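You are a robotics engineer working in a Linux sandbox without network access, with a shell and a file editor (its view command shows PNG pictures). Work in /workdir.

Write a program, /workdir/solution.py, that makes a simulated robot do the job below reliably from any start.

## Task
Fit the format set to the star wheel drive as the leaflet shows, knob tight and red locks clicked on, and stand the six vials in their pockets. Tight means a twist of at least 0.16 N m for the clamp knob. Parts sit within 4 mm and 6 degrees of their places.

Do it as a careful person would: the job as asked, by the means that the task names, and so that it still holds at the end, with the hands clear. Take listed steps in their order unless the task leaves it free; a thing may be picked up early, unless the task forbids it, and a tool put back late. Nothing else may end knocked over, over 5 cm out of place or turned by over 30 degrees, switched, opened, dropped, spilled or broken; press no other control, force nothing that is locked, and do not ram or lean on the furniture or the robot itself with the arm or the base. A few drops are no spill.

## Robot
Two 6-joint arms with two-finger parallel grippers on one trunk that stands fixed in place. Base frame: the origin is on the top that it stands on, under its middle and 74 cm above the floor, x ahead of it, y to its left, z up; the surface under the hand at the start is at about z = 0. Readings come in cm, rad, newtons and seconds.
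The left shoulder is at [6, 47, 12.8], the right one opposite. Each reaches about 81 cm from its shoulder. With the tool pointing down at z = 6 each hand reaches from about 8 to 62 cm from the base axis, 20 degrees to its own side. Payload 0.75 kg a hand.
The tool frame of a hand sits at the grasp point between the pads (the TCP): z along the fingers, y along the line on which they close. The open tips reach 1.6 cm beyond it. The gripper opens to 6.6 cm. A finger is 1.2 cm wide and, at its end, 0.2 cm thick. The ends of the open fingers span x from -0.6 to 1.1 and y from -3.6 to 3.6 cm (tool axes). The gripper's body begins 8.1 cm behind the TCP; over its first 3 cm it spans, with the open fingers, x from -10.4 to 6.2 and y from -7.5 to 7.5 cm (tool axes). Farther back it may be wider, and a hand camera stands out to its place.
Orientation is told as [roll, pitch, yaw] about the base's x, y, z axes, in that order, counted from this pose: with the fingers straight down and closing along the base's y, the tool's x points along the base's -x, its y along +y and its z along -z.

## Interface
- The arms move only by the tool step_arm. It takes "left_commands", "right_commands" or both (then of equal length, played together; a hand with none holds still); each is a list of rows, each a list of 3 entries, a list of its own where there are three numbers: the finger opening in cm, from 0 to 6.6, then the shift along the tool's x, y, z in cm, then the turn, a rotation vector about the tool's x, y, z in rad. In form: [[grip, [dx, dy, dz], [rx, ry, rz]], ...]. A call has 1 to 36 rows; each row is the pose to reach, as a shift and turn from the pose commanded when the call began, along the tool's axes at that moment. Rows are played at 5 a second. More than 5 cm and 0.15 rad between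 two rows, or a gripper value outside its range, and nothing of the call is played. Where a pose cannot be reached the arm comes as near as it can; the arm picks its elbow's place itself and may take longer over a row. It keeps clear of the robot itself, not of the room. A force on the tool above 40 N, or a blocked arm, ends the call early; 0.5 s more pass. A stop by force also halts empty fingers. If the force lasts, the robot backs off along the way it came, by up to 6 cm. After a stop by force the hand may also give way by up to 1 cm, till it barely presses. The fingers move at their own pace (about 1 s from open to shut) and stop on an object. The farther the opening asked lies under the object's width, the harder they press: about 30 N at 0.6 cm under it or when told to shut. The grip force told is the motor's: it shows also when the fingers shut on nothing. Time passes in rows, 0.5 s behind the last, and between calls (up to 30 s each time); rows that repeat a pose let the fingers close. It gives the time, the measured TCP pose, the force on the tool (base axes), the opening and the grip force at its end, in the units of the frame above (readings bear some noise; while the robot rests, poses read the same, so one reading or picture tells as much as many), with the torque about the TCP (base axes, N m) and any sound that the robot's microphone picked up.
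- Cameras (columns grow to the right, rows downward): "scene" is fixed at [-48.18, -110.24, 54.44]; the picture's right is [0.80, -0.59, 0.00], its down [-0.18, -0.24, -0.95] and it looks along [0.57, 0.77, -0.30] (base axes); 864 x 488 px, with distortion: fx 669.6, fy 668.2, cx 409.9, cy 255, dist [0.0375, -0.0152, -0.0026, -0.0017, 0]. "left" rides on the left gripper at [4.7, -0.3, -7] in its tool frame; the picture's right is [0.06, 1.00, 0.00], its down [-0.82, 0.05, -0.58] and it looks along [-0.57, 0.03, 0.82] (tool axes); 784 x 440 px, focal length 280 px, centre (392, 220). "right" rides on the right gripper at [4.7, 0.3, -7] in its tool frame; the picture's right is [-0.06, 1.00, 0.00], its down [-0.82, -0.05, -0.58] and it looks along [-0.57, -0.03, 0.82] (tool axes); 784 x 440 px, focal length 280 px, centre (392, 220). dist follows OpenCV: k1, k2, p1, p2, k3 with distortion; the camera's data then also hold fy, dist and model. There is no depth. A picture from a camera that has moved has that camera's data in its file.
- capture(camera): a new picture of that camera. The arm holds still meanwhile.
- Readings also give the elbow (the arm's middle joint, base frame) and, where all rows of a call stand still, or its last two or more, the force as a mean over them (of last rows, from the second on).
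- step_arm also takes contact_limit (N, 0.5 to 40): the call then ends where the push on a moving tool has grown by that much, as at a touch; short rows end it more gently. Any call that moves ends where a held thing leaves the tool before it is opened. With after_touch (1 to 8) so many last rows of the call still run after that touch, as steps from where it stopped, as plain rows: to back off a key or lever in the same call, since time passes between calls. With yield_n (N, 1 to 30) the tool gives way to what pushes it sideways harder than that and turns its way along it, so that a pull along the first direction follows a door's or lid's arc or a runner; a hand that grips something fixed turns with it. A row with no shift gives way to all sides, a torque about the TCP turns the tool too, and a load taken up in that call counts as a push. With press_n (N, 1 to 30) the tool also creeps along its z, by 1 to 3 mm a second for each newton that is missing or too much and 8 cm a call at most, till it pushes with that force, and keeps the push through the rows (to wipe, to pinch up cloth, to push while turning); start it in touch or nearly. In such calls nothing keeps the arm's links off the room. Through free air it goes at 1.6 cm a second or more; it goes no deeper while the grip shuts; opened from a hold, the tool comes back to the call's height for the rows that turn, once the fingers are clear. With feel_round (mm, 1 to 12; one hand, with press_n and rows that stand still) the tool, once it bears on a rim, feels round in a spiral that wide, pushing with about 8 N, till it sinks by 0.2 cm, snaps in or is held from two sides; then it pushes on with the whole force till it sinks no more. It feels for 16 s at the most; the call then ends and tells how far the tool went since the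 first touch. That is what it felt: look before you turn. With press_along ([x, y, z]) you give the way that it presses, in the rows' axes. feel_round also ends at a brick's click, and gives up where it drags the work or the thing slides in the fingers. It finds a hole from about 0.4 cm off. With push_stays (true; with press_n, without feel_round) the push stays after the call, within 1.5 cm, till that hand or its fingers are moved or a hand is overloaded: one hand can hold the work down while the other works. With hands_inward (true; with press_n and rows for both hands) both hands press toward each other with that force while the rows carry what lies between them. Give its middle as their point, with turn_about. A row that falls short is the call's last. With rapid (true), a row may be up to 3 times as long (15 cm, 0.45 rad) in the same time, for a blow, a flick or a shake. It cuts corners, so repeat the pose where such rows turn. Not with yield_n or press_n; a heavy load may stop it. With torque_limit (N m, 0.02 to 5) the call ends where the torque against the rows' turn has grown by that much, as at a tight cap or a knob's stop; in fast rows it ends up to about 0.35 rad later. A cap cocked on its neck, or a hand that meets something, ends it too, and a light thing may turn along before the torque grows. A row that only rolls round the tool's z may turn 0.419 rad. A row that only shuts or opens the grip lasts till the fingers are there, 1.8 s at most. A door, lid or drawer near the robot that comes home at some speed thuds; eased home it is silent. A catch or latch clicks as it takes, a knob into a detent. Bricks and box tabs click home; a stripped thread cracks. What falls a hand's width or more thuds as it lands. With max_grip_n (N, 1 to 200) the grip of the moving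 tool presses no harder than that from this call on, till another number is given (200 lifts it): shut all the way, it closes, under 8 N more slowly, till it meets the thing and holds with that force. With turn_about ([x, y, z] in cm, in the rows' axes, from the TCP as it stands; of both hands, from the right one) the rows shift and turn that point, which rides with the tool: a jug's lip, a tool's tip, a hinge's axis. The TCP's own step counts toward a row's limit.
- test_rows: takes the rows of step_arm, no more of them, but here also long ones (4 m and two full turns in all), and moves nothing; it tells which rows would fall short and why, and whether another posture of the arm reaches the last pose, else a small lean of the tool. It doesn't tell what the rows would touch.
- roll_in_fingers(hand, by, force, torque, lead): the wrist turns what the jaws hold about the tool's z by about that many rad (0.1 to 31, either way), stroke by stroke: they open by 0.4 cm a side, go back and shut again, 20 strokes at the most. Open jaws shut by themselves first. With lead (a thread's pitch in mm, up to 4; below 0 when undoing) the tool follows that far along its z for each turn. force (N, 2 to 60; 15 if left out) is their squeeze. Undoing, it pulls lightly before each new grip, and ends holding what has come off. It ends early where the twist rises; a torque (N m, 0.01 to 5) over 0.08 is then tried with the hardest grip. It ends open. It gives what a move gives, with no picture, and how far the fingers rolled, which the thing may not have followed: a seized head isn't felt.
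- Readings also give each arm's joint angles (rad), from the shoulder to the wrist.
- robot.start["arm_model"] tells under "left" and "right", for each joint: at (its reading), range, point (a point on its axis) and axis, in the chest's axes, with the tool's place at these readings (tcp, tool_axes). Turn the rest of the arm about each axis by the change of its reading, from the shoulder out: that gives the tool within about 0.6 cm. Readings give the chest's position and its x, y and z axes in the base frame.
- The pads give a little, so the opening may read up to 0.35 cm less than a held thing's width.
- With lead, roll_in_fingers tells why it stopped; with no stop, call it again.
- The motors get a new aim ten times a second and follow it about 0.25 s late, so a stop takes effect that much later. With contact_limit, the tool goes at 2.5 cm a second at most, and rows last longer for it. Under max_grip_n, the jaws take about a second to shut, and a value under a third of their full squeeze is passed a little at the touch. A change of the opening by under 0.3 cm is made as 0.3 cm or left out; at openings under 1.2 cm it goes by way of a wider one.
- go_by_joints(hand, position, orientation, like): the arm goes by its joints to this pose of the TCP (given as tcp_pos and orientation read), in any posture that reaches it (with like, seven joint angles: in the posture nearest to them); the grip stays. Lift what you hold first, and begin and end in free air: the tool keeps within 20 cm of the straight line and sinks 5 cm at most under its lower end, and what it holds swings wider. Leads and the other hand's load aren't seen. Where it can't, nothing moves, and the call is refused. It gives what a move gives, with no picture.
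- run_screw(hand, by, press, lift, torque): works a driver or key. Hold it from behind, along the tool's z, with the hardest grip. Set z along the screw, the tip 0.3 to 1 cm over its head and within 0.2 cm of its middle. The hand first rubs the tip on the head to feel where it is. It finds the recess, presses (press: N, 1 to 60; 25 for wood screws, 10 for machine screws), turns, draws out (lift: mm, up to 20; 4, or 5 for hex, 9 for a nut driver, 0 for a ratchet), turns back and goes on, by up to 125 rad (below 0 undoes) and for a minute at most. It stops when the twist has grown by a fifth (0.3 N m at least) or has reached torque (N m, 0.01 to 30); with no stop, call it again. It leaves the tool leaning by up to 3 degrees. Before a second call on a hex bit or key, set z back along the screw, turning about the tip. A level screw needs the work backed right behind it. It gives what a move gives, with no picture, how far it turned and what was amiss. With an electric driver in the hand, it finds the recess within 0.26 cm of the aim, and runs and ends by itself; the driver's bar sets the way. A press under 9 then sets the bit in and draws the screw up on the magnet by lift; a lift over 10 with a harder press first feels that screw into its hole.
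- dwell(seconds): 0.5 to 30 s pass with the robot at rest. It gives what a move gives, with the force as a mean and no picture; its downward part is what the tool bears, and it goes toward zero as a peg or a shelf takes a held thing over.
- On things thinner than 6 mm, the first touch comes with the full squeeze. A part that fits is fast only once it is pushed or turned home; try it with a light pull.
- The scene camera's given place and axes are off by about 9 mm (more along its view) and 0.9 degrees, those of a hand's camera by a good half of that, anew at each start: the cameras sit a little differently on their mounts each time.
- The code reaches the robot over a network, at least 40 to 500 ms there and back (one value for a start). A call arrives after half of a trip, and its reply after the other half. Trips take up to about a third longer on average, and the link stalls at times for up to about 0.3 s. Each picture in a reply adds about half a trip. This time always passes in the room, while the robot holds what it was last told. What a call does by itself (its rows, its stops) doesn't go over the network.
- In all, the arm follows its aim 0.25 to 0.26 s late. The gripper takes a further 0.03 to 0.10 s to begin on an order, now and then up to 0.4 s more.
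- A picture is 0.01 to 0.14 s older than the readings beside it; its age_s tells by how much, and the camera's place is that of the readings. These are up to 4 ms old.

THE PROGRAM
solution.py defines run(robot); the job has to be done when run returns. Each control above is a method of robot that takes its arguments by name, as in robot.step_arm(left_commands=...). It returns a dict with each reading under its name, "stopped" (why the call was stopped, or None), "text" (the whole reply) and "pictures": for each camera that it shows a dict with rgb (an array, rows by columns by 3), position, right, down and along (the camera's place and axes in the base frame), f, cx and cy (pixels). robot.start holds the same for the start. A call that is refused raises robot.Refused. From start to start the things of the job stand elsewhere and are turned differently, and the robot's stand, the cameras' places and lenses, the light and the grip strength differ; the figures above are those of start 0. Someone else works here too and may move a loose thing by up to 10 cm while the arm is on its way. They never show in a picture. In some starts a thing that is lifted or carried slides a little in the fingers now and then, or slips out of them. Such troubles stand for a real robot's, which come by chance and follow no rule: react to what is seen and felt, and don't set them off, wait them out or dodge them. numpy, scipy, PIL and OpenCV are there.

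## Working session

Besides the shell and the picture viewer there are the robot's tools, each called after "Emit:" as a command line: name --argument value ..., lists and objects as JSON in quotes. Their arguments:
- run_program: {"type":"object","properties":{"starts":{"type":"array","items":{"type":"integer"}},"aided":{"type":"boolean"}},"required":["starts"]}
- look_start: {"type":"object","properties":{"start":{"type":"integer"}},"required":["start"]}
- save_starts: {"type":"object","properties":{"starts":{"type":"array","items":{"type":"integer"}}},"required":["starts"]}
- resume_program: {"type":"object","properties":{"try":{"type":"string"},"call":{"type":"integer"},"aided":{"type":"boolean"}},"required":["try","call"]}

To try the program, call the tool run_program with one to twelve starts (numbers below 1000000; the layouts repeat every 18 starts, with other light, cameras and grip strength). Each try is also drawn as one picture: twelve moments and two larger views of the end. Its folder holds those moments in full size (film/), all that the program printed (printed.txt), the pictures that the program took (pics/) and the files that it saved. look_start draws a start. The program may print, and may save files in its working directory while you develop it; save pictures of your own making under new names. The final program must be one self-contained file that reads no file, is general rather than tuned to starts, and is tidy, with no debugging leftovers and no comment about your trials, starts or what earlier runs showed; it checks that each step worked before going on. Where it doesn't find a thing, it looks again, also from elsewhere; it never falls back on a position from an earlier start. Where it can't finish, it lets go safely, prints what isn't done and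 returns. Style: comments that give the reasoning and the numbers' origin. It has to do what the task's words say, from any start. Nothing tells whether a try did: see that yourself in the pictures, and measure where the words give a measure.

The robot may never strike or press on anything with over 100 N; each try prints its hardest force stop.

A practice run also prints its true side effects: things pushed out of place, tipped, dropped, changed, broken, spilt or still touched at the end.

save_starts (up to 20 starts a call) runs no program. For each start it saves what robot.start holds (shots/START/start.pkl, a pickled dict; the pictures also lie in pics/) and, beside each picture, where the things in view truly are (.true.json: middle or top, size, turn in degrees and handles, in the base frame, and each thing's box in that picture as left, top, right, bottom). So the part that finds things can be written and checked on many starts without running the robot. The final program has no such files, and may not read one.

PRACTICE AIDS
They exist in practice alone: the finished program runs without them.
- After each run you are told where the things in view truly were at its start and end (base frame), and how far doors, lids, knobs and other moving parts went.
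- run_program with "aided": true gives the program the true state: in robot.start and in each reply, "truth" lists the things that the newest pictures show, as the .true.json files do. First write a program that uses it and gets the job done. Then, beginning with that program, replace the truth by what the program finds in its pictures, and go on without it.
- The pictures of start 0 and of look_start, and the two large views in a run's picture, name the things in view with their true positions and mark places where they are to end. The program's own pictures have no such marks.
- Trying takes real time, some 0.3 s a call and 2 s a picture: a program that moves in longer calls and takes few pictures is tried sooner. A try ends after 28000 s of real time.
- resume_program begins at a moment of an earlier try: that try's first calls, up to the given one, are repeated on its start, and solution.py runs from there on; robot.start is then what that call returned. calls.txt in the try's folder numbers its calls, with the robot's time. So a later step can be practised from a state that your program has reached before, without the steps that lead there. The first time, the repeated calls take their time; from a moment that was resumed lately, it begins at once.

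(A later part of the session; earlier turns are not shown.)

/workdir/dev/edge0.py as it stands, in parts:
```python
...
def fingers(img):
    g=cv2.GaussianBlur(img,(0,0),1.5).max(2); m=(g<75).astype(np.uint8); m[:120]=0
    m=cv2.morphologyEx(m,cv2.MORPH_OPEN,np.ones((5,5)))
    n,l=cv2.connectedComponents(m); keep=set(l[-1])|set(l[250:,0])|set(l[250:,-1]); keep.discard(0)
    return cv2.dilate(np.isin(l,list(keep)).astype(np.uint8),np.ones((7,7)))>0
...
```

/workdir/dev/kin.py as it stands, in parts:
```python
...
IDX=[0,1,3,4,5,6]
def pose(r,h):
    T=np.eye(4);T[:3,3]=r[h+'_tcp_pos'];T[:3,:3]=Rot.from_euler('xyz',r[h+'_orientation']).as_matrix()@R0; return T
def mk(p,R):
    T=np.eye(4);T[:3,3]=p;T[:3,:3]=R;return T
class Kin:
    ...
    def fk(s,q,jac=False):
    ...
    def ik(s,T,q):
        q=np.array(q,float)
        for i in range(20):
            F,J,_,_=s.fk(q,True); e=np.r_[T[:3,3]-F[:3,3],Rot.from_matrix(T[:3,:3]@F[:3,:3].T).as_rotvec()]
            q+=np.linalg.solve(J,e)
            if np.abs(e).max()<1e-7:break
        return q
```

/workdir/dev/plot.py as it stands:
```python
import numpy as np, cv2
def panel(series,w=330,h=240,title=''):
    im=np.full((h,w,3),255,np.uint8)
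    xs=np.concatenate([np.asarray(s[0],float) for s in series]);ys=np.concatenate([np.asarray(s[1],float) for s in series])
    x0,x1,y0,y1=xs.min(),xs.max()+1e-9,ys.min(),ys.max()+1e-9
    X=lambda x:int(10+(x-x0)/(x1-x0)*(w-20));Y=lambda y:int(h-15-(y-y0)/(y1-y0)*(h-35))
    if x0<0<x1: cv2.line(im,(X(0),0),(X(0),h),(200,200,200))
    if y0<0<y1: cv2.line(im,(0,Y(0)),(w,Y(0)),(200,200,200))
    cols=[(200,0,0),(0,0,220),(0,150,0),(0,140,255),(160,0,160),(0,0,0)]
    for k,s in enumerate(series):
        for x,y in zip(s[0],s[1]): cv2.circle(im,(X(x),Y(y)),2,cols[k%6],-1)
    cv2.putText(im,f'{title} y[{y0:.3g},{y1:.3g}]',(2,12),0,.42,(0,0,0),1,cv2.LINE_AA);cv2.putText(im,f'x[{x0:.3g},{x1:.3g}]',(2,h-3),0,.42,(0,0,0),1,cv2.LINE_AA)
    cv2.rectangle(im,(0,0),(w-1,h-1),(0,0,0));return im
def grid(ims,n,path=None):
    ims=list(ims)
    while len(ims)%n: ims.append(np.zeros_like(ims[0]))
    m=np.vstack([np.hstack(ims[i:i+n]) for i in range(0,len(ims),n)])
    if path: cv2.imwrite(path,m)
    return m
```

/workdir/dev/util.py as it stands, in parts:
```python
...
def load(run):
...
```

View /workdir/viz/a.png

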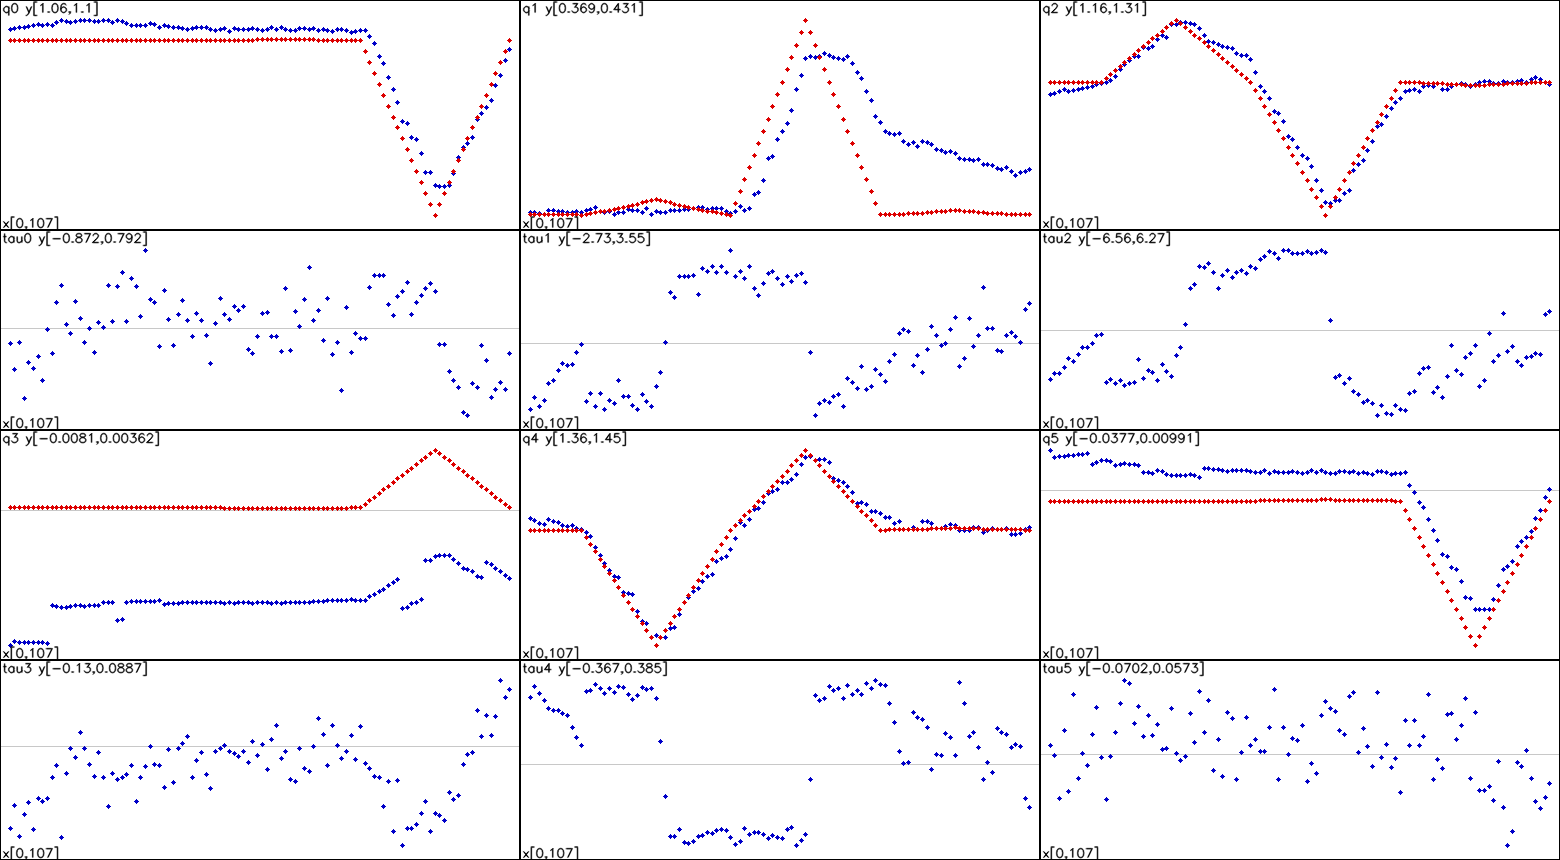

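```bash
cd /workdir/dev; cat > an4.py <<'E'
from util import *
L,V=load(5);h='right'
for e in L[2:14]+L[60:72]:
    r=e['r'];print(e['kind'][:2],r[h+'_joint angles'],r[h+'_tcp_pos'],r[h+'_orientation'],np.round(e['cmd'][h][0],2))
L,V=load(4)
for h in('right','left'):
    K=Kin(L[0]['r'],h);prev=None;D=[]
    for e in L:
        r=e['r']
        if h+'_tcp_pos' not in r: continue
        q=np.array(r[h+'_joint angles'])[IDX];T=pose(r,h);qc=K.ik(mk(*e['cmd'][h]),q)
        if e['kind']=='move' and e['hand']==h: D.append(np.r_[qc-q,q-prev,np.hypot(T[0,3]-6,abs(T[1,3])-47)])
        prev=q
    D=np.array(D)
    for nm,k in(('far',D[:,12]>40),('near',D[:,12]<40)):
        print(h,nm,' | '.join(' '.join('%3.0f(%1.0f)'%(1e3*D[k&(s*D[:,6+j]>.005),j].mean(),1e3*D[k&(s*D[:,6+j]>.005),j].std()) for s in(-1,1)) for j in range(6)))
E
python3 an4.py 2>/dev/null
```

```text
mo [1.1, 0.37, 0.0, 1.253, -0.007, 1.417, 0.009] [28.09, -3.94, 17.23] [-0.007, -0.103, 1.091] [28. -4. 17.]
mo [1.1, 0.37, 0.0, 1.253, -0.007, 1.417, 0.009] [28.08, -3.94, 17.21] [-0.007, -0.103, 1.093] [28. -4. 17.]
mo [1.1, 0.37, 0.0, 1.253, -0.007, 1.415, 0.009] [28.06, -3.94, 17.18] [-0.007, -0.103, 1.093] [28. -4. 17.]
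mo [1.1, 0.37, 0.0, 1.255, -0.007, 1.415, 0.009] [28.06, -3.95, 17.16] [-0.007, -0.103, 1.093] [28. -4. 17.]
mo [1.101, 0.37, 0.0, 1.255, -0.007, 1.415, 0.009] [28.05, -3.95, 17.14] [-0.007, -0.101, 1.093] [28. -4. 17.]
mo [1.101, 0.37, 0.0, 1.255, -0.007, 1.415, 0.009] [28.04, -3.95, 17.12] [-0.007, -0.101, 1.093] [28. -4. 17.]
mo [1.101, 0.37, 0.0, 1.257, -0.007, 1.415, 0.009] [28.03, -3.95, 17.11] [-0.007, -0.101, 1.093] [28. -4. 17.]
mo [1.101, 0.37, 0.0, 1.257, -0.007, 1.415, 0.009] [28.03, -3.96, 17.08] [-0.007, -0.101, 1.093] [28. -4. 17.]
mo [1.101, 0.37, 0.0, 1.257, -0.007, 1.415, 0.009] [28.02, -3.96, 17.07] [-0.007, -0.101, 1.093] [28. -4. 17.]
dw [1.101, 0.37, 0.0, 1.258, -0.007, 1.414, 0.007] [27.98, -3.96, 17.04] [-0.005, -0.1, 1.095] [28. -4. 17.]
dw [1.101, 0.37, 0.0, 1.258, -0.007, 1.414, 0.007] [27.96, -3.95, 17.0] [-0.005, -0.1, 1.095] [28. -4. 17.]
dw [1.101, 0.37, 0.0, 1.26, -0.007, 1.414, 0.007] [27.94, -3.95, 16.99] [-0.005, -0.1, 1.095] [28. -4. 17.]
mo [1.101, 0.412, 0.0, 1.183, -0.005, 1.44, 0.003] [28.57, -2.84, 17.31] [-0.005, -0.106, 1.096] [28.68 -2.65 17.  ]
mo [1.1, 0.419, 0.0, 1.173, -0.005, 1.445, 0.003] [28.65, -2.73, 17.31] [-0.005, -0.106, 1.096] [28.72 -2.56 17.  ]
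mo [1.1, 0.419, 0.0, 1.171, -0.005, 1.445, 0.003] [28.66, -2.72, 17.32] [-0.005, -0.106, 1.096] [28.68 -2.65 17.  ]
mo [1.1, 0.419, 0.0, 1.173, -0.005, 1.445, 0.003] [28.66, -2.73, 17.27] [-0.005, -0.106, 1.096] [28.63 -2.74 17.  ]
mo [1.1, 0.419, 0.0, 1.175, -0.005, 1.443, 0.003] [28.64, -2.73, 17.24] [-0.005, -0.105, 1.096] [28.59 -2.83 17.  ]
mo [1.1, 0.419, 0.0, 1.182, -0.005, 1.443, 0.003] [28.59, -2.82, 17.03] [-0.005, -0.099, 1.096] [28.54 -2.92 17.  ]
mo [1.1, 0.419, 0.0, 1.182, -0.005, 1.442, 0.003] [28.59, -2.84, 17.0] [-0.005, -0.099, 1.096] [28.5  -3.01 17.  ]
mo [1.1, 0.419, 0.0, 1.196, -0.005, 1.436, 0.003] [28.51, -2.99, 16.58] [-0.005, -0.092, 1.096] [28.45 -3.1  17.  ]
mo [1.1, 0.419, 0.0, 1.201, -0.005, 1.435, 0.003] [28.49, -3.06, 16.46] [-0.005, -0.089, 1.096] [28.41 -3.19 17.  ]
mo [1.1, 0.419, 0.0, 1.203, -0.005, 1.435, 0.003] [28.46, -3.1, 16.38] [-0.005, -0.087, 1.096] [28.36 -3.28 17.  ]
mo [1.1, 0.417, 0.0, 1.215, -0.005, 1.429, 0.003] [28.41, -3.22, 16.09] [-0.005, -0.08, 1.096] [28.32 -3.37 17.  ]
mo [1.1, 0.417, 0.0, 1.216, -0.005, 1.429, 0.003] [28.38, -3.3, 16.01] [-0.005, -0.079, 1.096] [28.27 -3.46 17.  ]
right far  -6(2)   0(2) | -29(8)  13(6) | -11(9)   8(8) |   4(3)  10(3) |  -5(4)   5(6) |  -8(4)   0(3)
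right near   0(4)   7(5) | -14(5)  17(3) | -14(3)   6(3) | -11(6)  -2(7) |  -1(5)   9(3) |   1(7)  10(6)
left far  -5(2)   1(2) | -27(8)  11(4) | -10(7)   7(6) |   5(4)  11(2) |  -4(6)   3(5) |  -7(4)   3(3)
left near  -2(2)   7(4) | -12(4)  15(2) | -13(2)   4(3) |  -9(4)  -3(3) |   1(3)   8(3) |  -0(4)   9(5)
```

```bash
mkdir -p /workdir/src && cd /workdir/src; cat > a_geom.py <<'E'
import cv2
import numpy as np
from numpy import cos, pi, sin
from numpy.linalg import inv, norm

# ---------------------------------------------------------------- geometry
# Lengths are in cm, angles in rad; a pose is a 4 x 4 matrix in the base frame.

UP = np.array([0., 0., 1.])


def rot(vector):
    return cv2.Rodrigues(np.asarray(vector, float))[0]


def rotvec(R):
    """The rotation vector of R, exact also for the smallest turns."""
    v = np.array([R[2, 1] - R[1, 2], R[0, 2] - R[2, 0], R[1, 0] - R[0, 1]]) / 2
    s, c = norm(v), (np.trace(R) - 1) / 2
    if c < -0.9:
        return cv2.Rodrigues(np.ascontiguousarray(R))[0].ravel()
    return v if s < 1e-9 else v * np.arctan2(s, c) / s


def rx(a):
    return np.array([[1, 0, 0], [0, cos(a), -sin(a)], [0, sin(a), cos(a)]])


def ry(a):
    return np.array([[cos(a), 0, sin(a)], [0, 1, 0], [-sin(a), 0, cos(a)]])


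def rz(a):
    return np.array([[cos(a), -sin(a), 0], [sin(a), cos(a), 0], [0, 0, 1]])


def pose(p=(0, 0, 0), R=None):
    T = np.eye(4)
    T[:3, 3] = p
    if R is not None:
        T[:3, :3] = R
    return T


def apply(T, points):
    return np.asarray(points, float) @ T[:3, :3].T + T[:3, 3]


def nudge(T, step):
    """T shifted by step[:3] and turned about its own origin by step[3:], in base axes."""
    return pose(T[:3, 3] + step[:3], rot(step[3:]) @ T[:3, :3])


def gap(A, B):
    """The nudge that takes B to A."""
    return np.r_[A[:3, 3] - B[:3, 3], rotvec(A[:3, :3] @ B[:3, :3].T)]


def lifted(T, height):
    return pose(UP * height) @ T


def wrap(a, period=2 * pi):
    return (a + period / 2) % period - period / 2


def heading(v):
    return np.arctan2(v[1], v[0])


def lean_of(T):
    """The angle between a pose's z axis and straight up."""
    return np.arccos(np.clip(T[2, 2], -1, 1))


def tool_turn(yaw, tilt=0.0):
    """Tool axes with the camera looking toward yaw and the fingers raised that way by tilt."""
    return rz(yaw) @ ry(pi - tilt)


E
cat > b_shape.py <<'E'
# ---------------------------------------------------------------- shapes

def circle(radius, centre=(0, 0), n=32):
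    a = np.arange(n) * 2 * pi / n
    return np.c_[cos(a), sin(a)] * radius + centre


def rectangle(half_x, half_y):
    return np.array([[1, 1], [-1, 1], [-1, -1], [1, -1]]) * [half_x, half_y]


def polar(radius, angles):
    return np.c_[cos(angles), sin(angles)] * radius


class Prism:
    """An outline (anticlockwise) with holes, drawn out from z0 to z1. Every model is a list of these."""

    def __init__(self, outline, z0, z1, holes=(), pitch=0.3, edges='top bottom sides'):
        self.z0, self.z1, self.pitch, self.edges = z0, z1, pitch, edges
        self.loops = [np.asarray(outline, float)] + [np.asarray(h, float)[::-1] for h in holes]
        self.a = np.vstack(self.loops)
        self.d = np.vstack([np.roll(loop, -1, 0) - loop for loop in self.loops])
        self.rims = [self._spread(loop) for loop in self.loops]

    def _spread(self, loop):
        """Points at even steps along a loop, with its direction there."""
        d = np.roll(loop, -1, 0) - loop
        length = norm(d, axis=1)
        ends = np.cumsum(length)
        n = max(10, int(ends[-1] / self.pitch))
        s = (np.arange(n) + 0.5) * ends[-1] / n
        k = np.searchsorted(ends, s)
        along = d[k] / length[k, None]
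        return loop[k] + along * (s - ends[k] + length[k])[:, None], along

    def lines(self, eye):
        """Rows of (point, direction) on the edges that face the eye."""
        found = []
        for number, (p, along) in enumerate(self.rims):
            to_eye = eye[:2] - p
            facing = along[:, 1] * to_eye[:, 0] - along[:, 0] * to_eye[:, 1] > 0
            for name, z, open_face in (('top', self.z1, eye[2] > self.z1), ('bottom', self.z0, eye[2] < self.z0)):
                if name in self.edges and (open_face or number == 0):
                    k = facing | open_face
                    found.append(np.c_[p[k], np.full(k.sum(), z), along[k], np.zeros(k.sum())])
        if 'sides' in self.edges:
            corners = self.loops[0]
            d = self.d[:len(corners)] / norm(self.d[:len(corners)], axis=1)[:, None]
            to_eye = eye[:2] - corners
            facing = d[:, 1] * to_eye[:, 0] - d[:, 0] * to_eye[:, 1] > 0
            before = np.roll(facing, 1)
            sharp = (d * np.roll(d, 1, 0)).sum(1) < 0.7
            n = max(1, int((self.z1 - self.z0) / min(self.pitch, 0.4)))
            for z in self.z0 + (np.arange(n) + 0.5) / n * (self.z1 - self.z0):
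                p = corners[(facing != before) | (facing & sharp)]
                found.append(np.c_[p, np.tile([z, 0, 0, 1], (len(p), 1))])
        return np.vstack(found) if found else np.zeros((0, 6))

    def hides(self, points, eye):
        """Which points the eye can't see for this prism: the ray crosses a wall, or is inside at half height."""
        ray = eye - points
        ray /= norm(ray, axis=1)[:, None]
        rise = np.where(abs(ray[:, 2]) < 1e-6, 1e-6, ray[:, 2])
        span = np.sort([(self.z0 + 0.02 - points[:, 2]) / rise, (self.z1 - 0.02 - points[:, 2]) / rise], axis=0)
        # The first 0.25 cm of a ray are left out, so that an edge doesn't hide behind its own wall.
        near, far = np.maximum(span[0], 0.25)[:, None], span[1][:, None]
        to = self.a - points[:, None, :2]
        cross = ray[:, :1] * self.d[:, 1] - ray[:, 1:2] * self.d[:, 0] + 1e-12
        t = (to[..., 0] * self.d[:, 1] - to[..., 1] * self.d[:, 0]) / cross
        s = (to[..., 0] * ray[:, 1:2] - to[..., 1] * ray[:, :1]) / cross
        hit = (s >= 0) & (s < 1)
        through_wall = (hit & (t > near) & (t < far)).any(1)
        inside = (hit & (t > (near + far) / 2)).sum(1) % 2 == 1
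        return (far[:, 0] > near[:, 0]) & (through_wall | inside)


def visible_edges(model, X, eye, screens=()):
    """The edges of the model at X that the eye sees, in the model's frame. Screens are (model, pose) in the way."""
    local = apply(inv(X), eye)
    edges = np.vstack([prism.lines(local) for prism in model])
    for other, Y in [(model, X), *screens]:
        for prism in other:
            edges = edges[~prism.hides(apply(inv(Y) @ X, edges[:, :3]), apply(inv(Y), eye))]
    return edges


E
cat > c_parts.py <<'E'
# ---------------------------------------------------------------- the parts
# Sizes were measured from close pictures. The drive's frame has its origin on the
# table under the shaft, and its y toward a guide.

PLATE_TOP = 1.2
SHAFT_TOP, STUD_TOP = 5.88, 8.46
POST_SHOULDER, POST_TOP = 2.78, 5.34
POSTS = rectangle(5.73, 7.335)
PLATE = ([Prism(rectangle(9.015, 12.25), 0, PLATE_TOP, pitch=1.2, edges='top'),
          Prism(rectangle(0.7, 0.7), PLATE_TOP, SHAFT_TOP, pitch=0.45),
          Prism(circle(0.385, n=24), SHAFT_TOP, STUD_TOP, edges='top sides')]
         + [Prism(circle(0.2, c, 12), PLATE_TOP, PLATE_TOP + 0.05, edges='top') for c in rectangle(7.96, 11.245)]
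         + [Prism(circle(0.79, c, 24), PLATE_TOP, POST_SHOULDER, pitch=0.45) for c in POSTS]
         + [Prism(circle(0.395, c, 24), POST_SHOULDER, POST_TOP, edges='top sides') for c in POSTS])


E
cat > d_vision.py <<'E'
# ---------------------------------------------------------------- pictures

class View:
    """A hand camera's picture with the camera's corrected pose."""

    def __init__(self, picture, camera, arm=None, joints=None):
        self.rgb = np.ascontiguousarray(picture['rgb'])
        self.smooth = cv2.GaussianBlur(self.rgb.astype(np.float32), (0, 0), 0.6)
        self.f, self.centre = picture['f'], np.array([picture['cx'], picture['cy']])
        self.camera, self.arm, self.joints = camera, arm, joints
        self.blocked = self.own_fingers()

    @property
    def eye(self):
        return self.camera[:3, 3]

    def own_fingers(self):
        g = cv2.GaussianBlur(self.rgb, (0, 0), 1.5).max(2)
        m = (g < 0.45 * np.median(g[:120])).astype(np.uint8)
        m[:120] = 0
        m = cv2.morphologyEx(m, cv2.MORPH_OPEN, np.ones((5, 5)))
        _, labels = cv2.connectedComponents(m)
        keep = (set(labels[-1]) | set(labels[250:, 0]) | set(labels[250:, -1])) - {0}
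        return cv2.dilate(np.isin(labels, list(keep)).astype(np.uint8), np.ones((7, 7))) > 0

    def project(self, points):
        q = (np.asarray(points, float) - self.eye) @ self.camera[:3, :3]
        return q[..., :2] / np.maximum(q[..., 2:], 0.01) * self.f + self.centre

    def rays(self, pixels):
        xy = (np.asarray(pixels, float) - self.centre) / self.f
        return np.concatenate([xy, np.ones(xy.shape[:-1] + (1,))], -1) @ self.camera[:3, :3].T

    def on_plane(self, pixels, z):
        d = self.rays(pixels)
        return self.eye + d * (z - self.eye[2]) / np.minimum(d[..., 2:], -1e-3)

    def shows(self, pixels):
        """Which pixels lie in the picture and off the fingers."""
        u, v = np.moveaxis(np.round(np.clip(pixels, -9, 9999)).astype(int), -1, 0)
        rows, columns = self.blocked.shape
        inside = (u > 2) & (u < columns - 3) & (v > 2) & (v < rows - 3)
        return inside & ~self.blocked[np.clip(v, 0, rows - 1), np.clip(u, 0, columns - 1)]

    def trace(self, X, edges):
        """Where the edges of a model at X lie in the picture, and their normals there."""
        points = apply(X, edges[..., :3])
        pixels = self.project(points)
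        along = self.project(points + 0.01 * edges[..., 3:] @ X[:3, :3].T) - pixels
        along /= norm(along, axis=-1)[..., None] + 1e-12
        return pixels, along[..., ::-1] * [-1, 1]

    def sample(self, pixels):
        pixels = pixels.astype(np.float32)
        return cv2.remap(self.smooth, pixels[..., 0], pixels[..., 1], cv2.INTER_LINEAR,
                         borderMode=cv2.BORDER_REPLICATE)

    def find_edges(self, pixels, normals, spread):
        """How far along each normal the likeliest colour step lies, and its weight from 0 to 1."""
        s = np.arange(-2 * spread - 2.5, 2 * spread + 2.6, 0.5)
        line = pixels[:, None] + s[:, None] * normals[:, None]
        side = (normals[:, ::-1] * [-1, 1])[:, None]
        left, middle, right = (self.sample(line + k * side) for k in (-1, 0, 1))
        mean = (left + middle + right) / 3
        step = norm(mean[:, 4:] - mean[:, :-4], axis=2) / 2
        # A step that runs along the normal instead of across it belongs to another edge.
        step = np.maximum(step - 0.5 * norm(right - left, axis=2)[:, 2:-2] / 2, 0)
        a, b, c, s = step[:, :-2], step[:, 1:-1], step[:, 2:], s[3:-3]
        score = np.where((b >= a) & (b > c), b / (b + 8) * np.exp(-0.5 * (s / spread) ** 2), 0)
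        i, j = np.arange(len(pixels)), score.argmax(1)
        a, b, c = a[i, j], b[i, j], c[i, j]
        shift = s[j] + 0.5 * np.clip(0.5 * (a - c) / (a - 2 * b + c - 1e-9), -1, 1)
        # The cameras' grain makes steps of up to about 3 grey levels a pixel.
        return shift, np.where(score[i, j] > 0, b ** 2 / (b ** 2 + 16), 0)

    def edge_maps(self, slack):
        """For 8 normal directions: the strength of the best such edge within slack pixels, from 0 to 1."""
        image = cv2.GaussianBlur(self.smooth, (0, 0), 0.8)
        gx, gy = cv2.Sobel(image, -1, 1, 0) / 8, cv2.Sobel(image, -1, 0, 1) / 8
        kernel = cv2.getStructuringElement(cv2.MORPH_ELLIPSE, (2 * slack + 1,) * 2)
        maps = []
        for a in np.arange(8) * pi / 8:
            across = norm(gx * np.float32(cos(a)) + gy * np.float32(sin(a)), axis=2)
            along = norm(gy * np.float32(cos(a)) - gx * np.float32(sin(a)), axis=2)
            step = np.maximum(across - 2 * along, 0) * ~self.blocked
            maps.append(cv2.dilate((step ** 2 / (step ** 2 + 16)).astype(np.float32), kernel))
        return np.array(maps)


class Fit:
    """A model's pose X fitted to the edges in some views.

    sigma is how far the guess may be off (3 shifts, 3 turns, base axes). quality is the share of the
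    model's edge points that found an edge within a pixel, and info the pictures' own certainty.
    """

    def __init__(self, views, model, guess, sigma, screens=(), spreads=(4, 3, 2, 1.5, 1), start=None):
        self.X = guess if start is None else start
        prior = np.diag(1 / np.asarray(sigma, float) ** 2)
        self.quality, self.count, self.info = 0.0, 0, np.zeros((6, 6))
        for k, spread in enumerate(spreads):
            if k in (0, len(spreads) - 2):
                edges = [visible_edges(model, self.X, view.eye, screens) for view in views]
            parts = [self._measure(view, e, spread) for view, e in zip(views, edges)]
            J, shift, weight = (np.concatenate(column) for column in zip(*parts))
            if len(shift) < 10:
                self.quality = 0.0
                return
            step = np.zeros(6)
            for _ in range(5):
                miss = shift - J @ step
                # Neighbouring points err together, so each counts as if it were 1 px off.
                w = weight / (1 + (miss / (0.6 * spread)) ** 2)
                self.info = J.T @ (J * w[:, None])
                step = np.linalg.solve(self.info + prior, J.T @ (w * shift) + prior @ gap(guess, self.X))
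            self.X = nudge(self.X, step)
            self.count = len(shift)
            self.quality = float(np.mean(weight * np.exp(-0.5 * ((shift - J @ step) / 0.7) ** 2)))

    def _measure(self, view, edges, spread):
        pixels, normals = view.trace(self.X, edges)
        k = view.shows(pixels)
        if not k.any():
            return np.zeros((0, 6)), np.zeros(0), np.zeros(0)
        pixels, normals, arms = pixels[k], normals[k], edges[k, :3] @ self.X[:3, :3].T
        depth = (arms + self.X[:3, 3] - view.eye) @ view.camera[:3, 2]
        pull = np.c_[normals * view.f, -(normals * (pixels - view.centre)).sum(1)] / depth[:, None]
        pull = pull @ view.camera[:3, :3].T
        return (np.c_[pull, np.cross(arms, pull)], *view.find_edges(pixels, normals, spread))


def best_places(view, model, poses, slack, keep):
    """Those of many poses at which the model meets most edges. The poses must show it from about the same side."""
    poses = np.array(poses)
    edges = visible_edges(model, poses[len(poses) // 2], view.eye)
    maps = view.edge_maps(slack)
    scores = []
    for batch in np.array_split(poses, len(poses) // 500 + 1):
        turned = batch[:, :3, :3].transpose(0, 2, 1)
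        world = np.concatenate([edges[:, :3] @ turned + batch[:, None, :3, 3], edges[:, 3:] @ turned], 2)
        pixels, normals = view.trace(np.eye(4), world)
        seen = view.shows(pixels)
        u, v = np.moveaxis(np.round(pixels * seen[..., None]).astype(int), -1, 0)
        way = np.round(np.arctan2(normals[..., 1], normals[..., 0]) / (pi / 8)).astype(int) % 8
        # A hidden point counts a little, about as much as one that meets an edge by chance.
        scores.append(np.where(seen, maps[way, v, u], 0.3).mean(1))
    return [poses[k] for k in np.argsort(-np.concatenate(scores))[:keep]]


E
cd ../dev; cat > lib.py <<'E'
import glob,pickle,time,json
exec(''.join(open(f).read() for f in sorted(glob.glob('/workdir/src/[a-y]_*.py'))))
from plot import *
np.set_printoptions(precision=3,suppress=True,linewidth=170)
def campose(p):
    R=np.array([p['right'],p['down'],p['along']]).T; u,s,vt=np.linalg.svd(R); return pose(p['position'],u@vt)
def overlay(v,items,z=2,crop=None,size=None):
    im=cv2.resize(v.rgb[:,:,::-1],None,fx=z,fy=z,interpolation=cv2.INTER_CUBIC)
    for k,(model,X) in enumerate(items):
        E=visible_edges(model,X,v.eye); uv=v.project(apply(X,E[:,:3]))
        for p in uv[v.shows(uv)]: cv2.circle(im,tuple(np.round((p+.5)*z-.5).astype(int).tolist()),1,[(0,255,255),(255,0,255),(0,255,0)][k%3],-1)
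    if crop is not None:
        c=v.project(crop)*z; w,h=size; im=cv2.getRectSubPix(im,(w,h),(float(c[0]),float(c[1])))
    return im
E
cat > t_plate.py <<'E'
from lib import *
for s in range(18):
    d=pickle.load(open(f'../shots/{s}/start.pkl','rb')); out=''
    for h in('left','right'):
        p=d['pictures'][h]; v=View(p,campose(p)); t=time.time()
        poses=[pose([x,y,0],rz(a)) for x in np.arange(22,46,.7) for y in np.arange(-12,12,.7) for a in np.arange(-.3,.31,.05)]
        c=best_places(v,PLATE,poses,4,12); t1=time.time()
        fs=[Fit([v],PLATE,X,[1.5,1.5,1.5,.05,.05,.05],spreads=(6,4,3,3,2,1.5,1)) for X in c]; f=max(fs,key=lambda f:f.quality)
        out+=f'{h[0]} {f.X[:3,3].round(1)} {np.degrees(rotvec(f.X[:3,:3])).round(1)} q={f.quality:.2f} n={f.count} ({sum(g.quality>f.quality-.02 for g in fs)}) '.ljust(72)
    print(s,out,round(t1-t,1),round(time.time()-t1,1))
E
python3 t_plate.py
```

```text
0 l [28.7 -4.5 -0.3] [-0.1 -2.8 -0.8] q=0.82 n=209 (7)                    r [27.7 -4.9 -0.2] [-0.6  1.9 -1. ] q=0.70 n=171 (5)                     1.1 0.2
1 l [37.6 -4.4 -0.7] [-0.8  1.3  2. ] q=0.83 n=224 (8)                    r [36.4 -3.   1.1] [1.4 0.8 4.4] q=0.73 n=328 (7)                        1.1 0.2
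2 l [40.4 -4.5  0. ] [-0.8 -2.4  3. ] q=0.75 n=243 (11)                   r [36.1 -2.9  0.9] [ 3.1  2.6 -1.4] q=0.68 n=289 (4)                     1.1 0.3
3 l [30.8  1.1  0.8] [-1.7  3.4 -0.6] q=0.67 n=225 (7)                    r [33.1  2.  -0.5] [ 1.4 -0.5  3.2] q=0.77 n=236 (8)                     1.1 0.2
4 l [39.5 -4.4  0.1] [ 1.  -3.3 -1.1] q=0.76 n=309 (11)                   r [37.  -0.5  0.8] [ 5.2 -0.9  2.3] q=0.76 n=292 (9)                     1.1 0.3
5 l [27.3 -2.6  0.1] [0.7 1.9 0.1] q=0.75 n=143 (2)                       r [25.4 -3.8  1.3] [1.9 3.9 2.4] q=0.47 n=138 (1)                        1.1 0.2
6 l [38.  -1.6 -0.8] [ 4.2  0.1 -1.2] q=0.80 n=302 (6)                    r [37.4 -3.1  0.1] [ 2.7  2.6 -3.4] q=0.77 n=318 (9)                     1.1 0.3
7 l [38.  -3.7  0.2] [-2.   1.7  2.2] q=0.83 n=276 (9)                    r [34.  -4.1 -0.5] [ 1.5  5.9 -1.2] q=0.80 n=322 (10)                    1.1 0.3
8 l [36.4  3.  -1.5] [ 3.9 -5.1 -0.5] q=0.77 n=342 (4)                    r [34.3  0.3 -0.5] [-1.2  0.7 -3.1] q=0.72 n=359 (12)                    1.1 0.3
9 l [36.7 -4.7  1.4] [-1.1  0.1 -1.9] q=0.77 n=279 (6)                    r [37.8 -2.8  0.4] [ 2.9  1.7 -5.5] q=0.75 n=292 (9)                     1.1 0.2
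10 l [37.8  6.3  0.6] [ 2.2 -1.8 -2.4] q=0.77 n=269 (10)                   r [38.9  7.   0. ] [ 0.9 -1.4 -2. ] q=0.68 n=221 (9)                     1.1 0.2
11 l [36.4 -5.6  0.1] [-2.5  1.1 -2.7] q=0.77 n=286 (8)                    r [38.5 -5.   0.3] [ 0.2  1.  -3.4] q=0.77 n=315 (8)                     1.1 0.3
12 l [37.3 -5.2 -0.2] [-0.   0.1 -3.8] q=0.70 n=273 (10)                   r [38.4 -4.6 -0. ] [-0.5 -1.  -0.5] q=0.72 n=300 (11)                    1.1 0.2
13 l [38.  -3.8 -0.5] [-0.7  2.3  2.1] q=0.78 n=305 (9)                    r [39.5 -4.   0. ] [ 1.6 -0.2 -3.5] q=0.74 n=337 (11)                    1.1 0.3
14 l [32.6 -0.4  0.3] [-1.6  1.1  0.4] q=0.68 n=236 (7)                    r [34.6  2.3  1.1] [ 1.2 -3.7 -2.3] q=0.67 n=277 (3)                     1.1 0.3
15 l [32.8  1.8 -0.4] [ 1.2 -0.4 -2.1] q=0.81 n=336 (11)                   r [32.8  1.3 -0.2] [-0.3 -0.2  2.1] q=0.68 n=227 (7)                     1.1 0.2
16 l [38.5 -2.8  0.6] [ 1.6 -1.2  2. ] q=0.81 n=215 (8)                    r [37.5 -1.9  0.7] [ 2.8 -1.1  0.1] q=0.70 n=296 (10)                    1.1 0.3
17 l [38.3 -4.5  0.2] [-1.8  1.1  3.6] q=0.75 n=310 (10)                   r [37.2 -4.6  0.3] [ 0.2  0.5 -0.9] q=0.77 n=264 (9)                     1.1 0.2
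```

```bash
cd /workdir/dev; python3 - <<'E'
from lib import *
ims=[]
for f,box in (('../runs/004_start0/im033_left.png',(200,120)),('../runs/004_start0/im052_left.png',(290,130)),('../runs/004_start0/im057_right.png',(290,130)),('../runs/003_start0/pics/015_right.png',(400,130))):
    im=cv2.imread(f).astype(np.float32); im=(255*(im/255)**.5).astype(np.uint8); x,y=box
    ims.append(cv2.resize(im[y:y+110,x:x+200],None,fx=4,fy=4,interpolation=cv2.INTER_CUBIC))
grid(ims,2,'../viz/a.png')
E
```

```text
(no output)
```

View /workdir/viz/a.png

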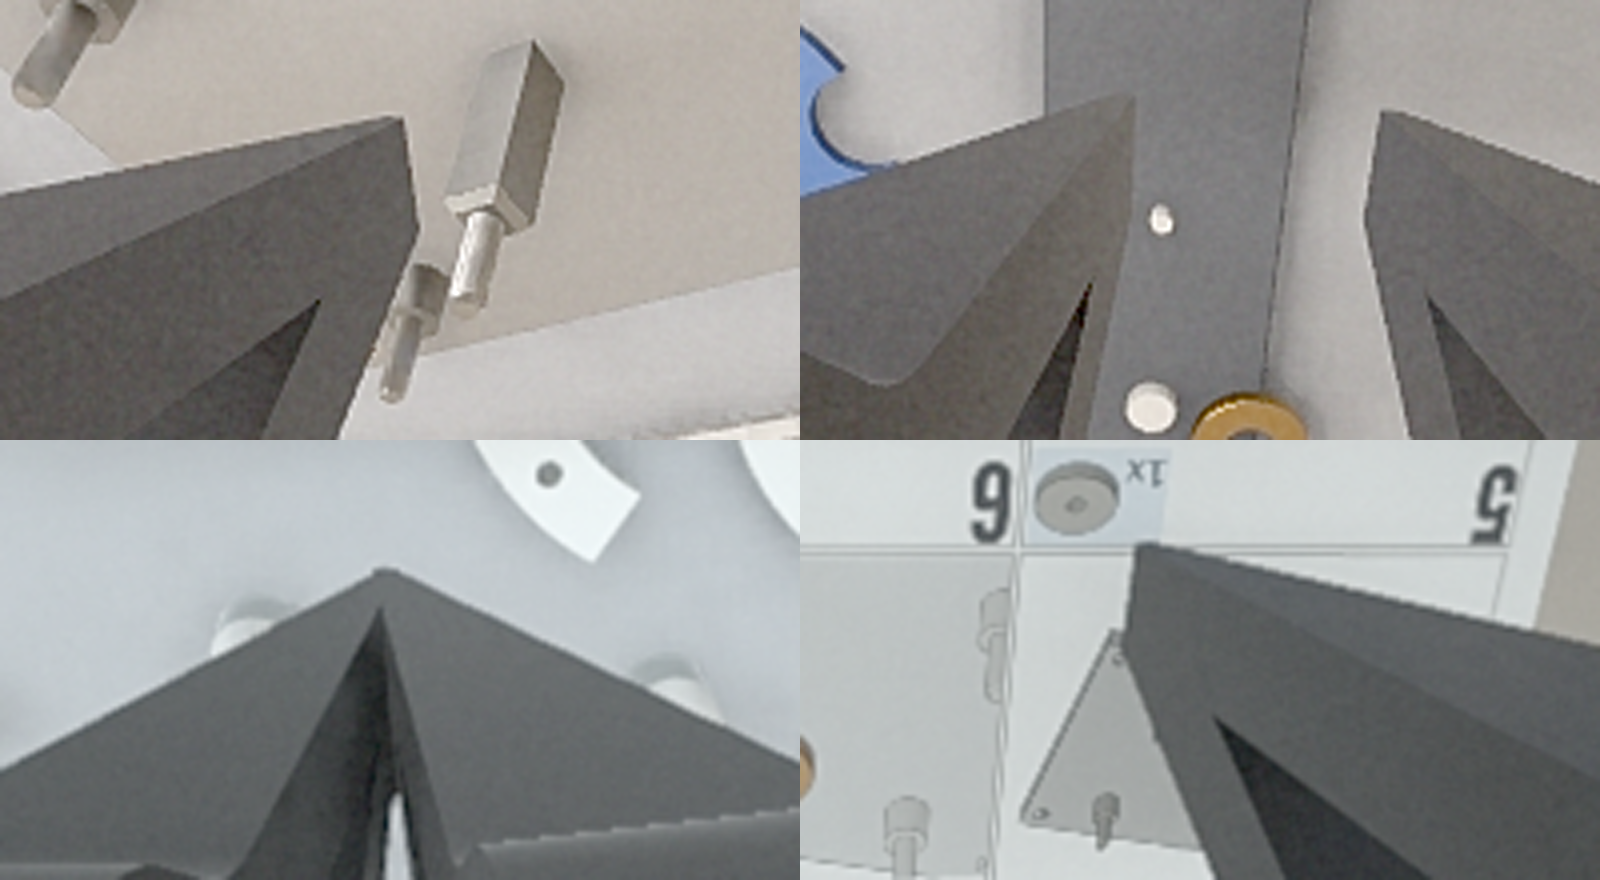

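```bash
cd /workdir/dev; cat > ba_finger.py <<'E'
from lib import *
from scipy.optimize import least_squares
import util
def mount(h):
    s=1 if h=='left' else -1
    u,_,vt=np.linalg.svd(np.array([[s*.06,-.818,-.573],[.998,s*.049,s*.035],[0,-.574,.819]])); return pose([4.7,-s*.3,-7],u@vt)
obs=[]
Ms={'left':[],'right':[]}
for s in range(18):
    d=pickle.load(open(f'../shots/{s}/start.pkl','rb'))
    for h in('left','right'):
        p=d['pictures'][h]; Ms[h].append(gap(inv(util.pose(d,h))@campose(p),mount(h)))
        obs.append((View(p,mount(h)),d[h+'_opening'],(s,h)))
for h in Ms: print(h,np.mean(Ms[h],0).round(4),np.std(Ms[h],0).round(4))
L,V=util.load(4)
for v in V[-12:]:
    h=v['hand'];obs.append((View(dict(rgb=v['img'][:,:,::-1],f=280.2,cx=392,cy=220),mount(h)),v['r'][h+'_opening'],(0,h)))
class Wires:
    def __init__(s,E): s.E=E
    def lines(s,eye): return s.E
    def hides(s,p,eye): return np.zeros(len(p),bool)
def wires(g,op):
    E=[]
    for sg in(-1,1):
        for a,b,n in(([g[0],g[1],1.6],[g[2],g[3],-2.5],20),([.6,g[4],g[5]],[-.6,g[6],g[7]],8),([g[8],g[9],1.6],[g[10],g[11],-3],20)):
            a=(np.array(a)+[0,op/2,0])*[1,sg,1];b=(np.array(b)+[0,op/2,0])*[1,sg,1];t=np.linspace(.08,.92,n)[:,None]
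            E.append(np.hstack([a+(b-a)*t,np.tile((b-a)/norm(b-a),(n,1))]))
    return np.vstack(E)
g=np.array([.65,.15,1.8,2.1,0,1.6,0,1.6,-.6,0,-1.2,.2])
for v,op,k in obs: v.blocked[:]=False
def search(v,op,g):
    m=[Wires(wires(g,op))];r=np.arange(-1,1.01,.125)
    c=best_places(v,m,[pose([x,y,z]) for x in r for y in r for z in r],3,5)
    return max((Fit([v],m,X,[1,1,1,.008,.008,.008]) for X in c),key=lambda f:f.quality)
# first guess from two hand-read tips
v0=obs[0][0]
X={}
for rep in range(3):
    for v,op,k in obs[:36]:
        f=search(v,op,g);X[k]=f.X;v.q=f.quality
    print('q',np.round([v.q for v,_,_ in obs[:36]],2))
    keys=list(X)
    for it in range(5):
        data=[]
        for v,op,k in obs:
            E=wires(g,op)
            if op<4.5: E=E[np.r_[0:12,48:60,20:48,68:96]] if op>1.5 else E[np.r_[0:12,48:60]]
            px,n=v.trace(X[k],E);d,w=v.find_edges(px,n,4 if it<2 else 1.5);data.append((px+d[:,None]*n,n,w))
        def res(x):
            out=[]
            for (v,op,k),(tg,n,w) in zip(obs,data):
                E=wires(x[:12],op)
                if op<4.5: E=E[np.r_[0:12,48:60,20:48,68:96]] if op>1.5 else E[np.r_[0:12,48:60]]
                i=keys.index(k);out.append(((v.project(apply(nudge(np.eye(4),x[12+6*i:18+6*i]),E[:,:3]))-tg)*n).sum(1)*w)
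            return np.concatenate(out+[(x[12:].reshape(-1,6)/[.3,.3,.3,.006,.006,.006]).ravel()*.5,(x[:12]-g)*.5])
        x=np.r_[g,np.ravel([gap(X[k],np.eye(4)) for k in keys])]
        r0=res(x);J=np.array([(res(x+e*1e-5)-r0)/1e-5 for e in np.eye(len(x))]).T;w=1/np.sqrt(1+(r0/(2 if it<2 else .7))**2);w[-len(x):]=1
        x=x-np.linalg.lstsq(J*w[:,None],r0*w,rcond=None)[0];g=x[:12];X={k:nudge(np.eye(4),x[12+6*i:18+6*i]) for i,k in enumerate(keys)}
    print(g,np.median(abs(r0)),x[12:].reshape(-1,6).std(0),x[12:].reshape(-1,6).mean(0))
for h in('left','right'): print(h,gap(inv(X[0,h])@mount(h),mount(h)), gap(inv(mount(h))@mount(h),np.eye(4)))
ims=[overlay(v,[([Wires(wires(g,op))],X[k])],1)[100:400,100:700] for v,op,k in (obs[0],obs[7],obs[41],obs[47])];grid(ims,2,'../viz/a.png')
E
time python3 ba_finger.py
```

```text
left [ 0.021  0.023  0.031  0.    -0.002  0.   ] [0.099 0.092 0.016 0.001 0.001 0.001]
right [ 0.024 -0.005  0.024 -0.    -0.001 -0.   ] [0.086 0.072 0.013 0.001 0.001 0.001]
q [0.32 0.35 0.28 0.28 0.32 0.27 0.35 0.38 0.27 0.26 0.35 0.43 0.27 0.33 0.35 0.34 0.24 0.31 0.24 0.27 0.27 0.22 0.28 0.35 0.3  0.27 0.38 0.25 0.28 0.31 0.29 0.32 0.29
 0.24 0.27 0.35]
[ 0.824  0.184  1.648  1.946 -0.019  1.646  0.049  1.683 -0.184 -0.004 -1.857  0.459] 0.1039509577193241 [0.435 0.337 0.488 0.006 0.005 0.007] [-0.     0.005  0.001  0.002  0.    -0.001]
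q [0.86 0.92 0.9  0.94 0.84 0.91 0.91 0.91 0.92 0.93 0.9  0.92 0.88 0.92 0.92 0.93 0.88 0.93 0.9  0.94 0.89 0.89 0.87 0.92 0.86 0.92 0.89 0.92 0.92 0.91 0.88 0.92 0.83
 0.92 0.9  0.94]
[ 0.83   0.168  1.643  1.942 -0.021  1.634  0.044  1.648 -0.177 -0.006 -1.862  0.461] 0.0943355382029657 [0.438 0.336 0.496 0.005 0.005 0.006] [-0.     0.007 -0.     0.002  0.    -0.   ]
q [0.86 0.92 0.9  0.93 0.83 0.91 0.9  0.9  0.92 0.92 0.89 0.91 0.88 0.92 0.91 0.92 0.88 0.93 0.89 0.94 0.89 0.88 0.87 0.92 0.86 0.92 0.89 0.92 0.92 0.92 0.88 0.92 0.83
 0.92 0.9  0.94]
[ 0.83   0.167  1.644  1.94  -0.021  1.637  0.044  1.641 -0.177 -0.006 -1.863  0.461] 0.09410193722169036 [0.438 0.336 0.496 0.005 0.005 0.006] [-0.     0.007 -0.     0.002  0.    -0.   ]
left [-0.456 -0.395  0.015 -0.009  0.003 -0.004] [ 0.  0.  0. -0. -0. -0.]
right [ 0.004  0.223 -0.354  0.003 -0.004  0.011] [-0.  0.  0. -0.  0.  0.]
real	0m42.953s
user	0m43.783s
sys	0m1.186s
```

View /workdir/viz/a.png

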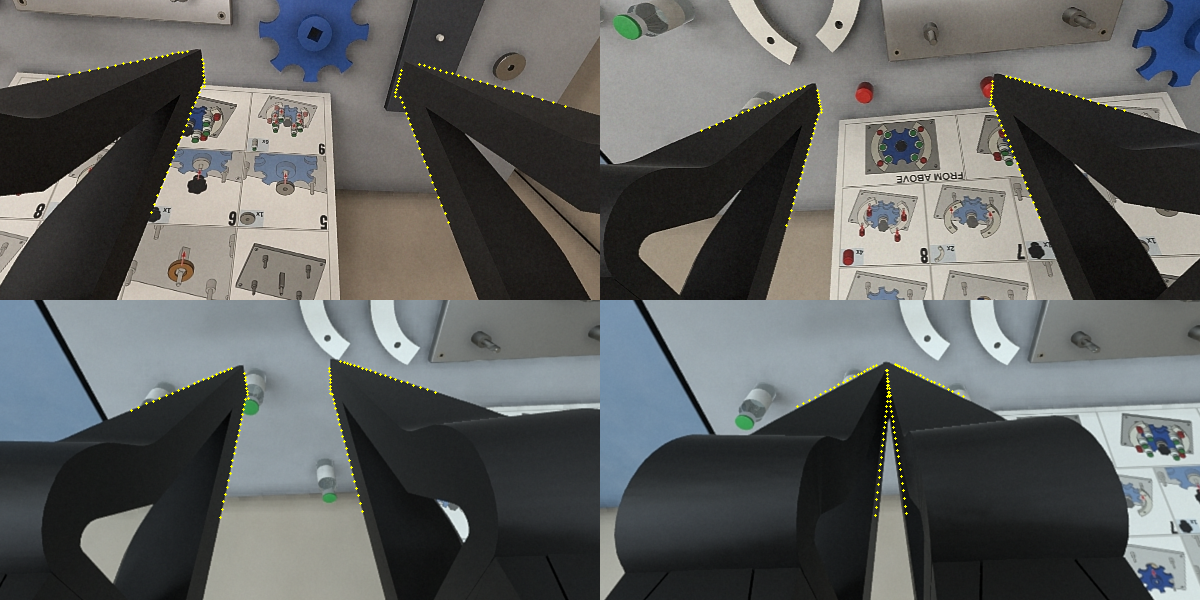

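```bash
cd /workdir/dev; python3 - <<'E'
import util
from lib import *
def mount(h):
    s=1 if h=='left' else -1
    u,_,vt=np.linalg.svd(np.array([[s*.06,-.818,-.573],[.998,s*.049,s*.035],[0,-.574,.819]])); return pose([4.7,-s*.3,-7],u@vt)
L,V=util.load(4)
for h in('left','right'):
    K=util.Kin(L[0]['r'],h)
    D=np.array([gap(inv(util.pose(v['r'],h))@v['T'],mount(h)) for v in V if v['hand']==h]);print(h,'tool',D.mean(0).round(4),D.std(0).round(4))
    D=np.array([gap(v['T']@inv(mount(h)),util.pose(v['r'],h)) for v in V if v['hand']==h]);print(h,'base',D.mean(0).round(4),D.std(0).round(4))
    D=np.array([gap(v['T']@inv(mount(h)),K.fk(np.array(v['r'][h+'_joint angles'])[util.IDX])) for v in V if v['hand']==h]);print(h,'fk',D.mean(0).round(4),D.std(0).round(4))
    print(np.array([gap(v['T']@inv(mount(h)),util.pose(v['r'],h)) for v in V if v['hand']==h])[-7:])
E
```

```text
left tool [-0.04  -0.078  0.043 -0.     0.     0.001] [0.042 0.049 0.027 0.001 0.001 0.001]
left base [ 0.01  -0.113 -0.029  0.     0.    -0.001] [0.015 0.014 0.018 0.001 0.001 0.001]
left fk [ 0.001 -0.101 -0.034  0.     0.001 -0.001] [0.024 0.025 0.024 0.001 0.001 0.001]
[[ 0.032 -0.103 -0.022  0.001  0.001 -0.001]
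 [-0.013 -0.116 -0.     0.     0.    -0.001]
 [ 0.01  -0.107 -0.026  0.001  0.001 -0.   ]
 [-0.016 -0.088 -0.027 -0.    -0.    -0.   ]
 [ 0.014 -0.094 -0.02   0.001  0.    -0.002]
 [ 0.01  -0.089 -0.017  0.002 -0.001 -0.001]
 [-0.014 -0.131 -0.013  0.001  0.001 -0.001]]
right tool [-0.024 -0.106  0.036 -0.002 -0.001  0.001] [0.047 0.026 0.017 0.001 0.001 0.001]
right base [ 0.088 -0.07  -0.029  0.002  0.    -0.   ] [0.017 0.017 0.013 0.001 0.001 0.001]
right fk [ 0.077 -0.058 -0.023  0.002  0.    -0.   ] [0.029 0.021 0.031 0.001 0.001 0.001]
[[ 0.065 -0.096 -0.036  0.003  0.001 -0.001]
 [ 0.066 -0.093 -0.045  0.001 -0.001 -0.   ]
 [ 0.076 -0.101 -0.038  0.001 -0.    -0.   ]
 [ 0.087 -0.097 -0.038  0.001 -0.     0.   ]
 [ 0.075 -0.054 -0.049 -0.     0.    -0.   ]
 [ 0.077 -0.056 -0.045  0.    -0.001 -0.001]
 [ 0.073 -0.055 -0.047  0.001 -0.     0.001]]
```

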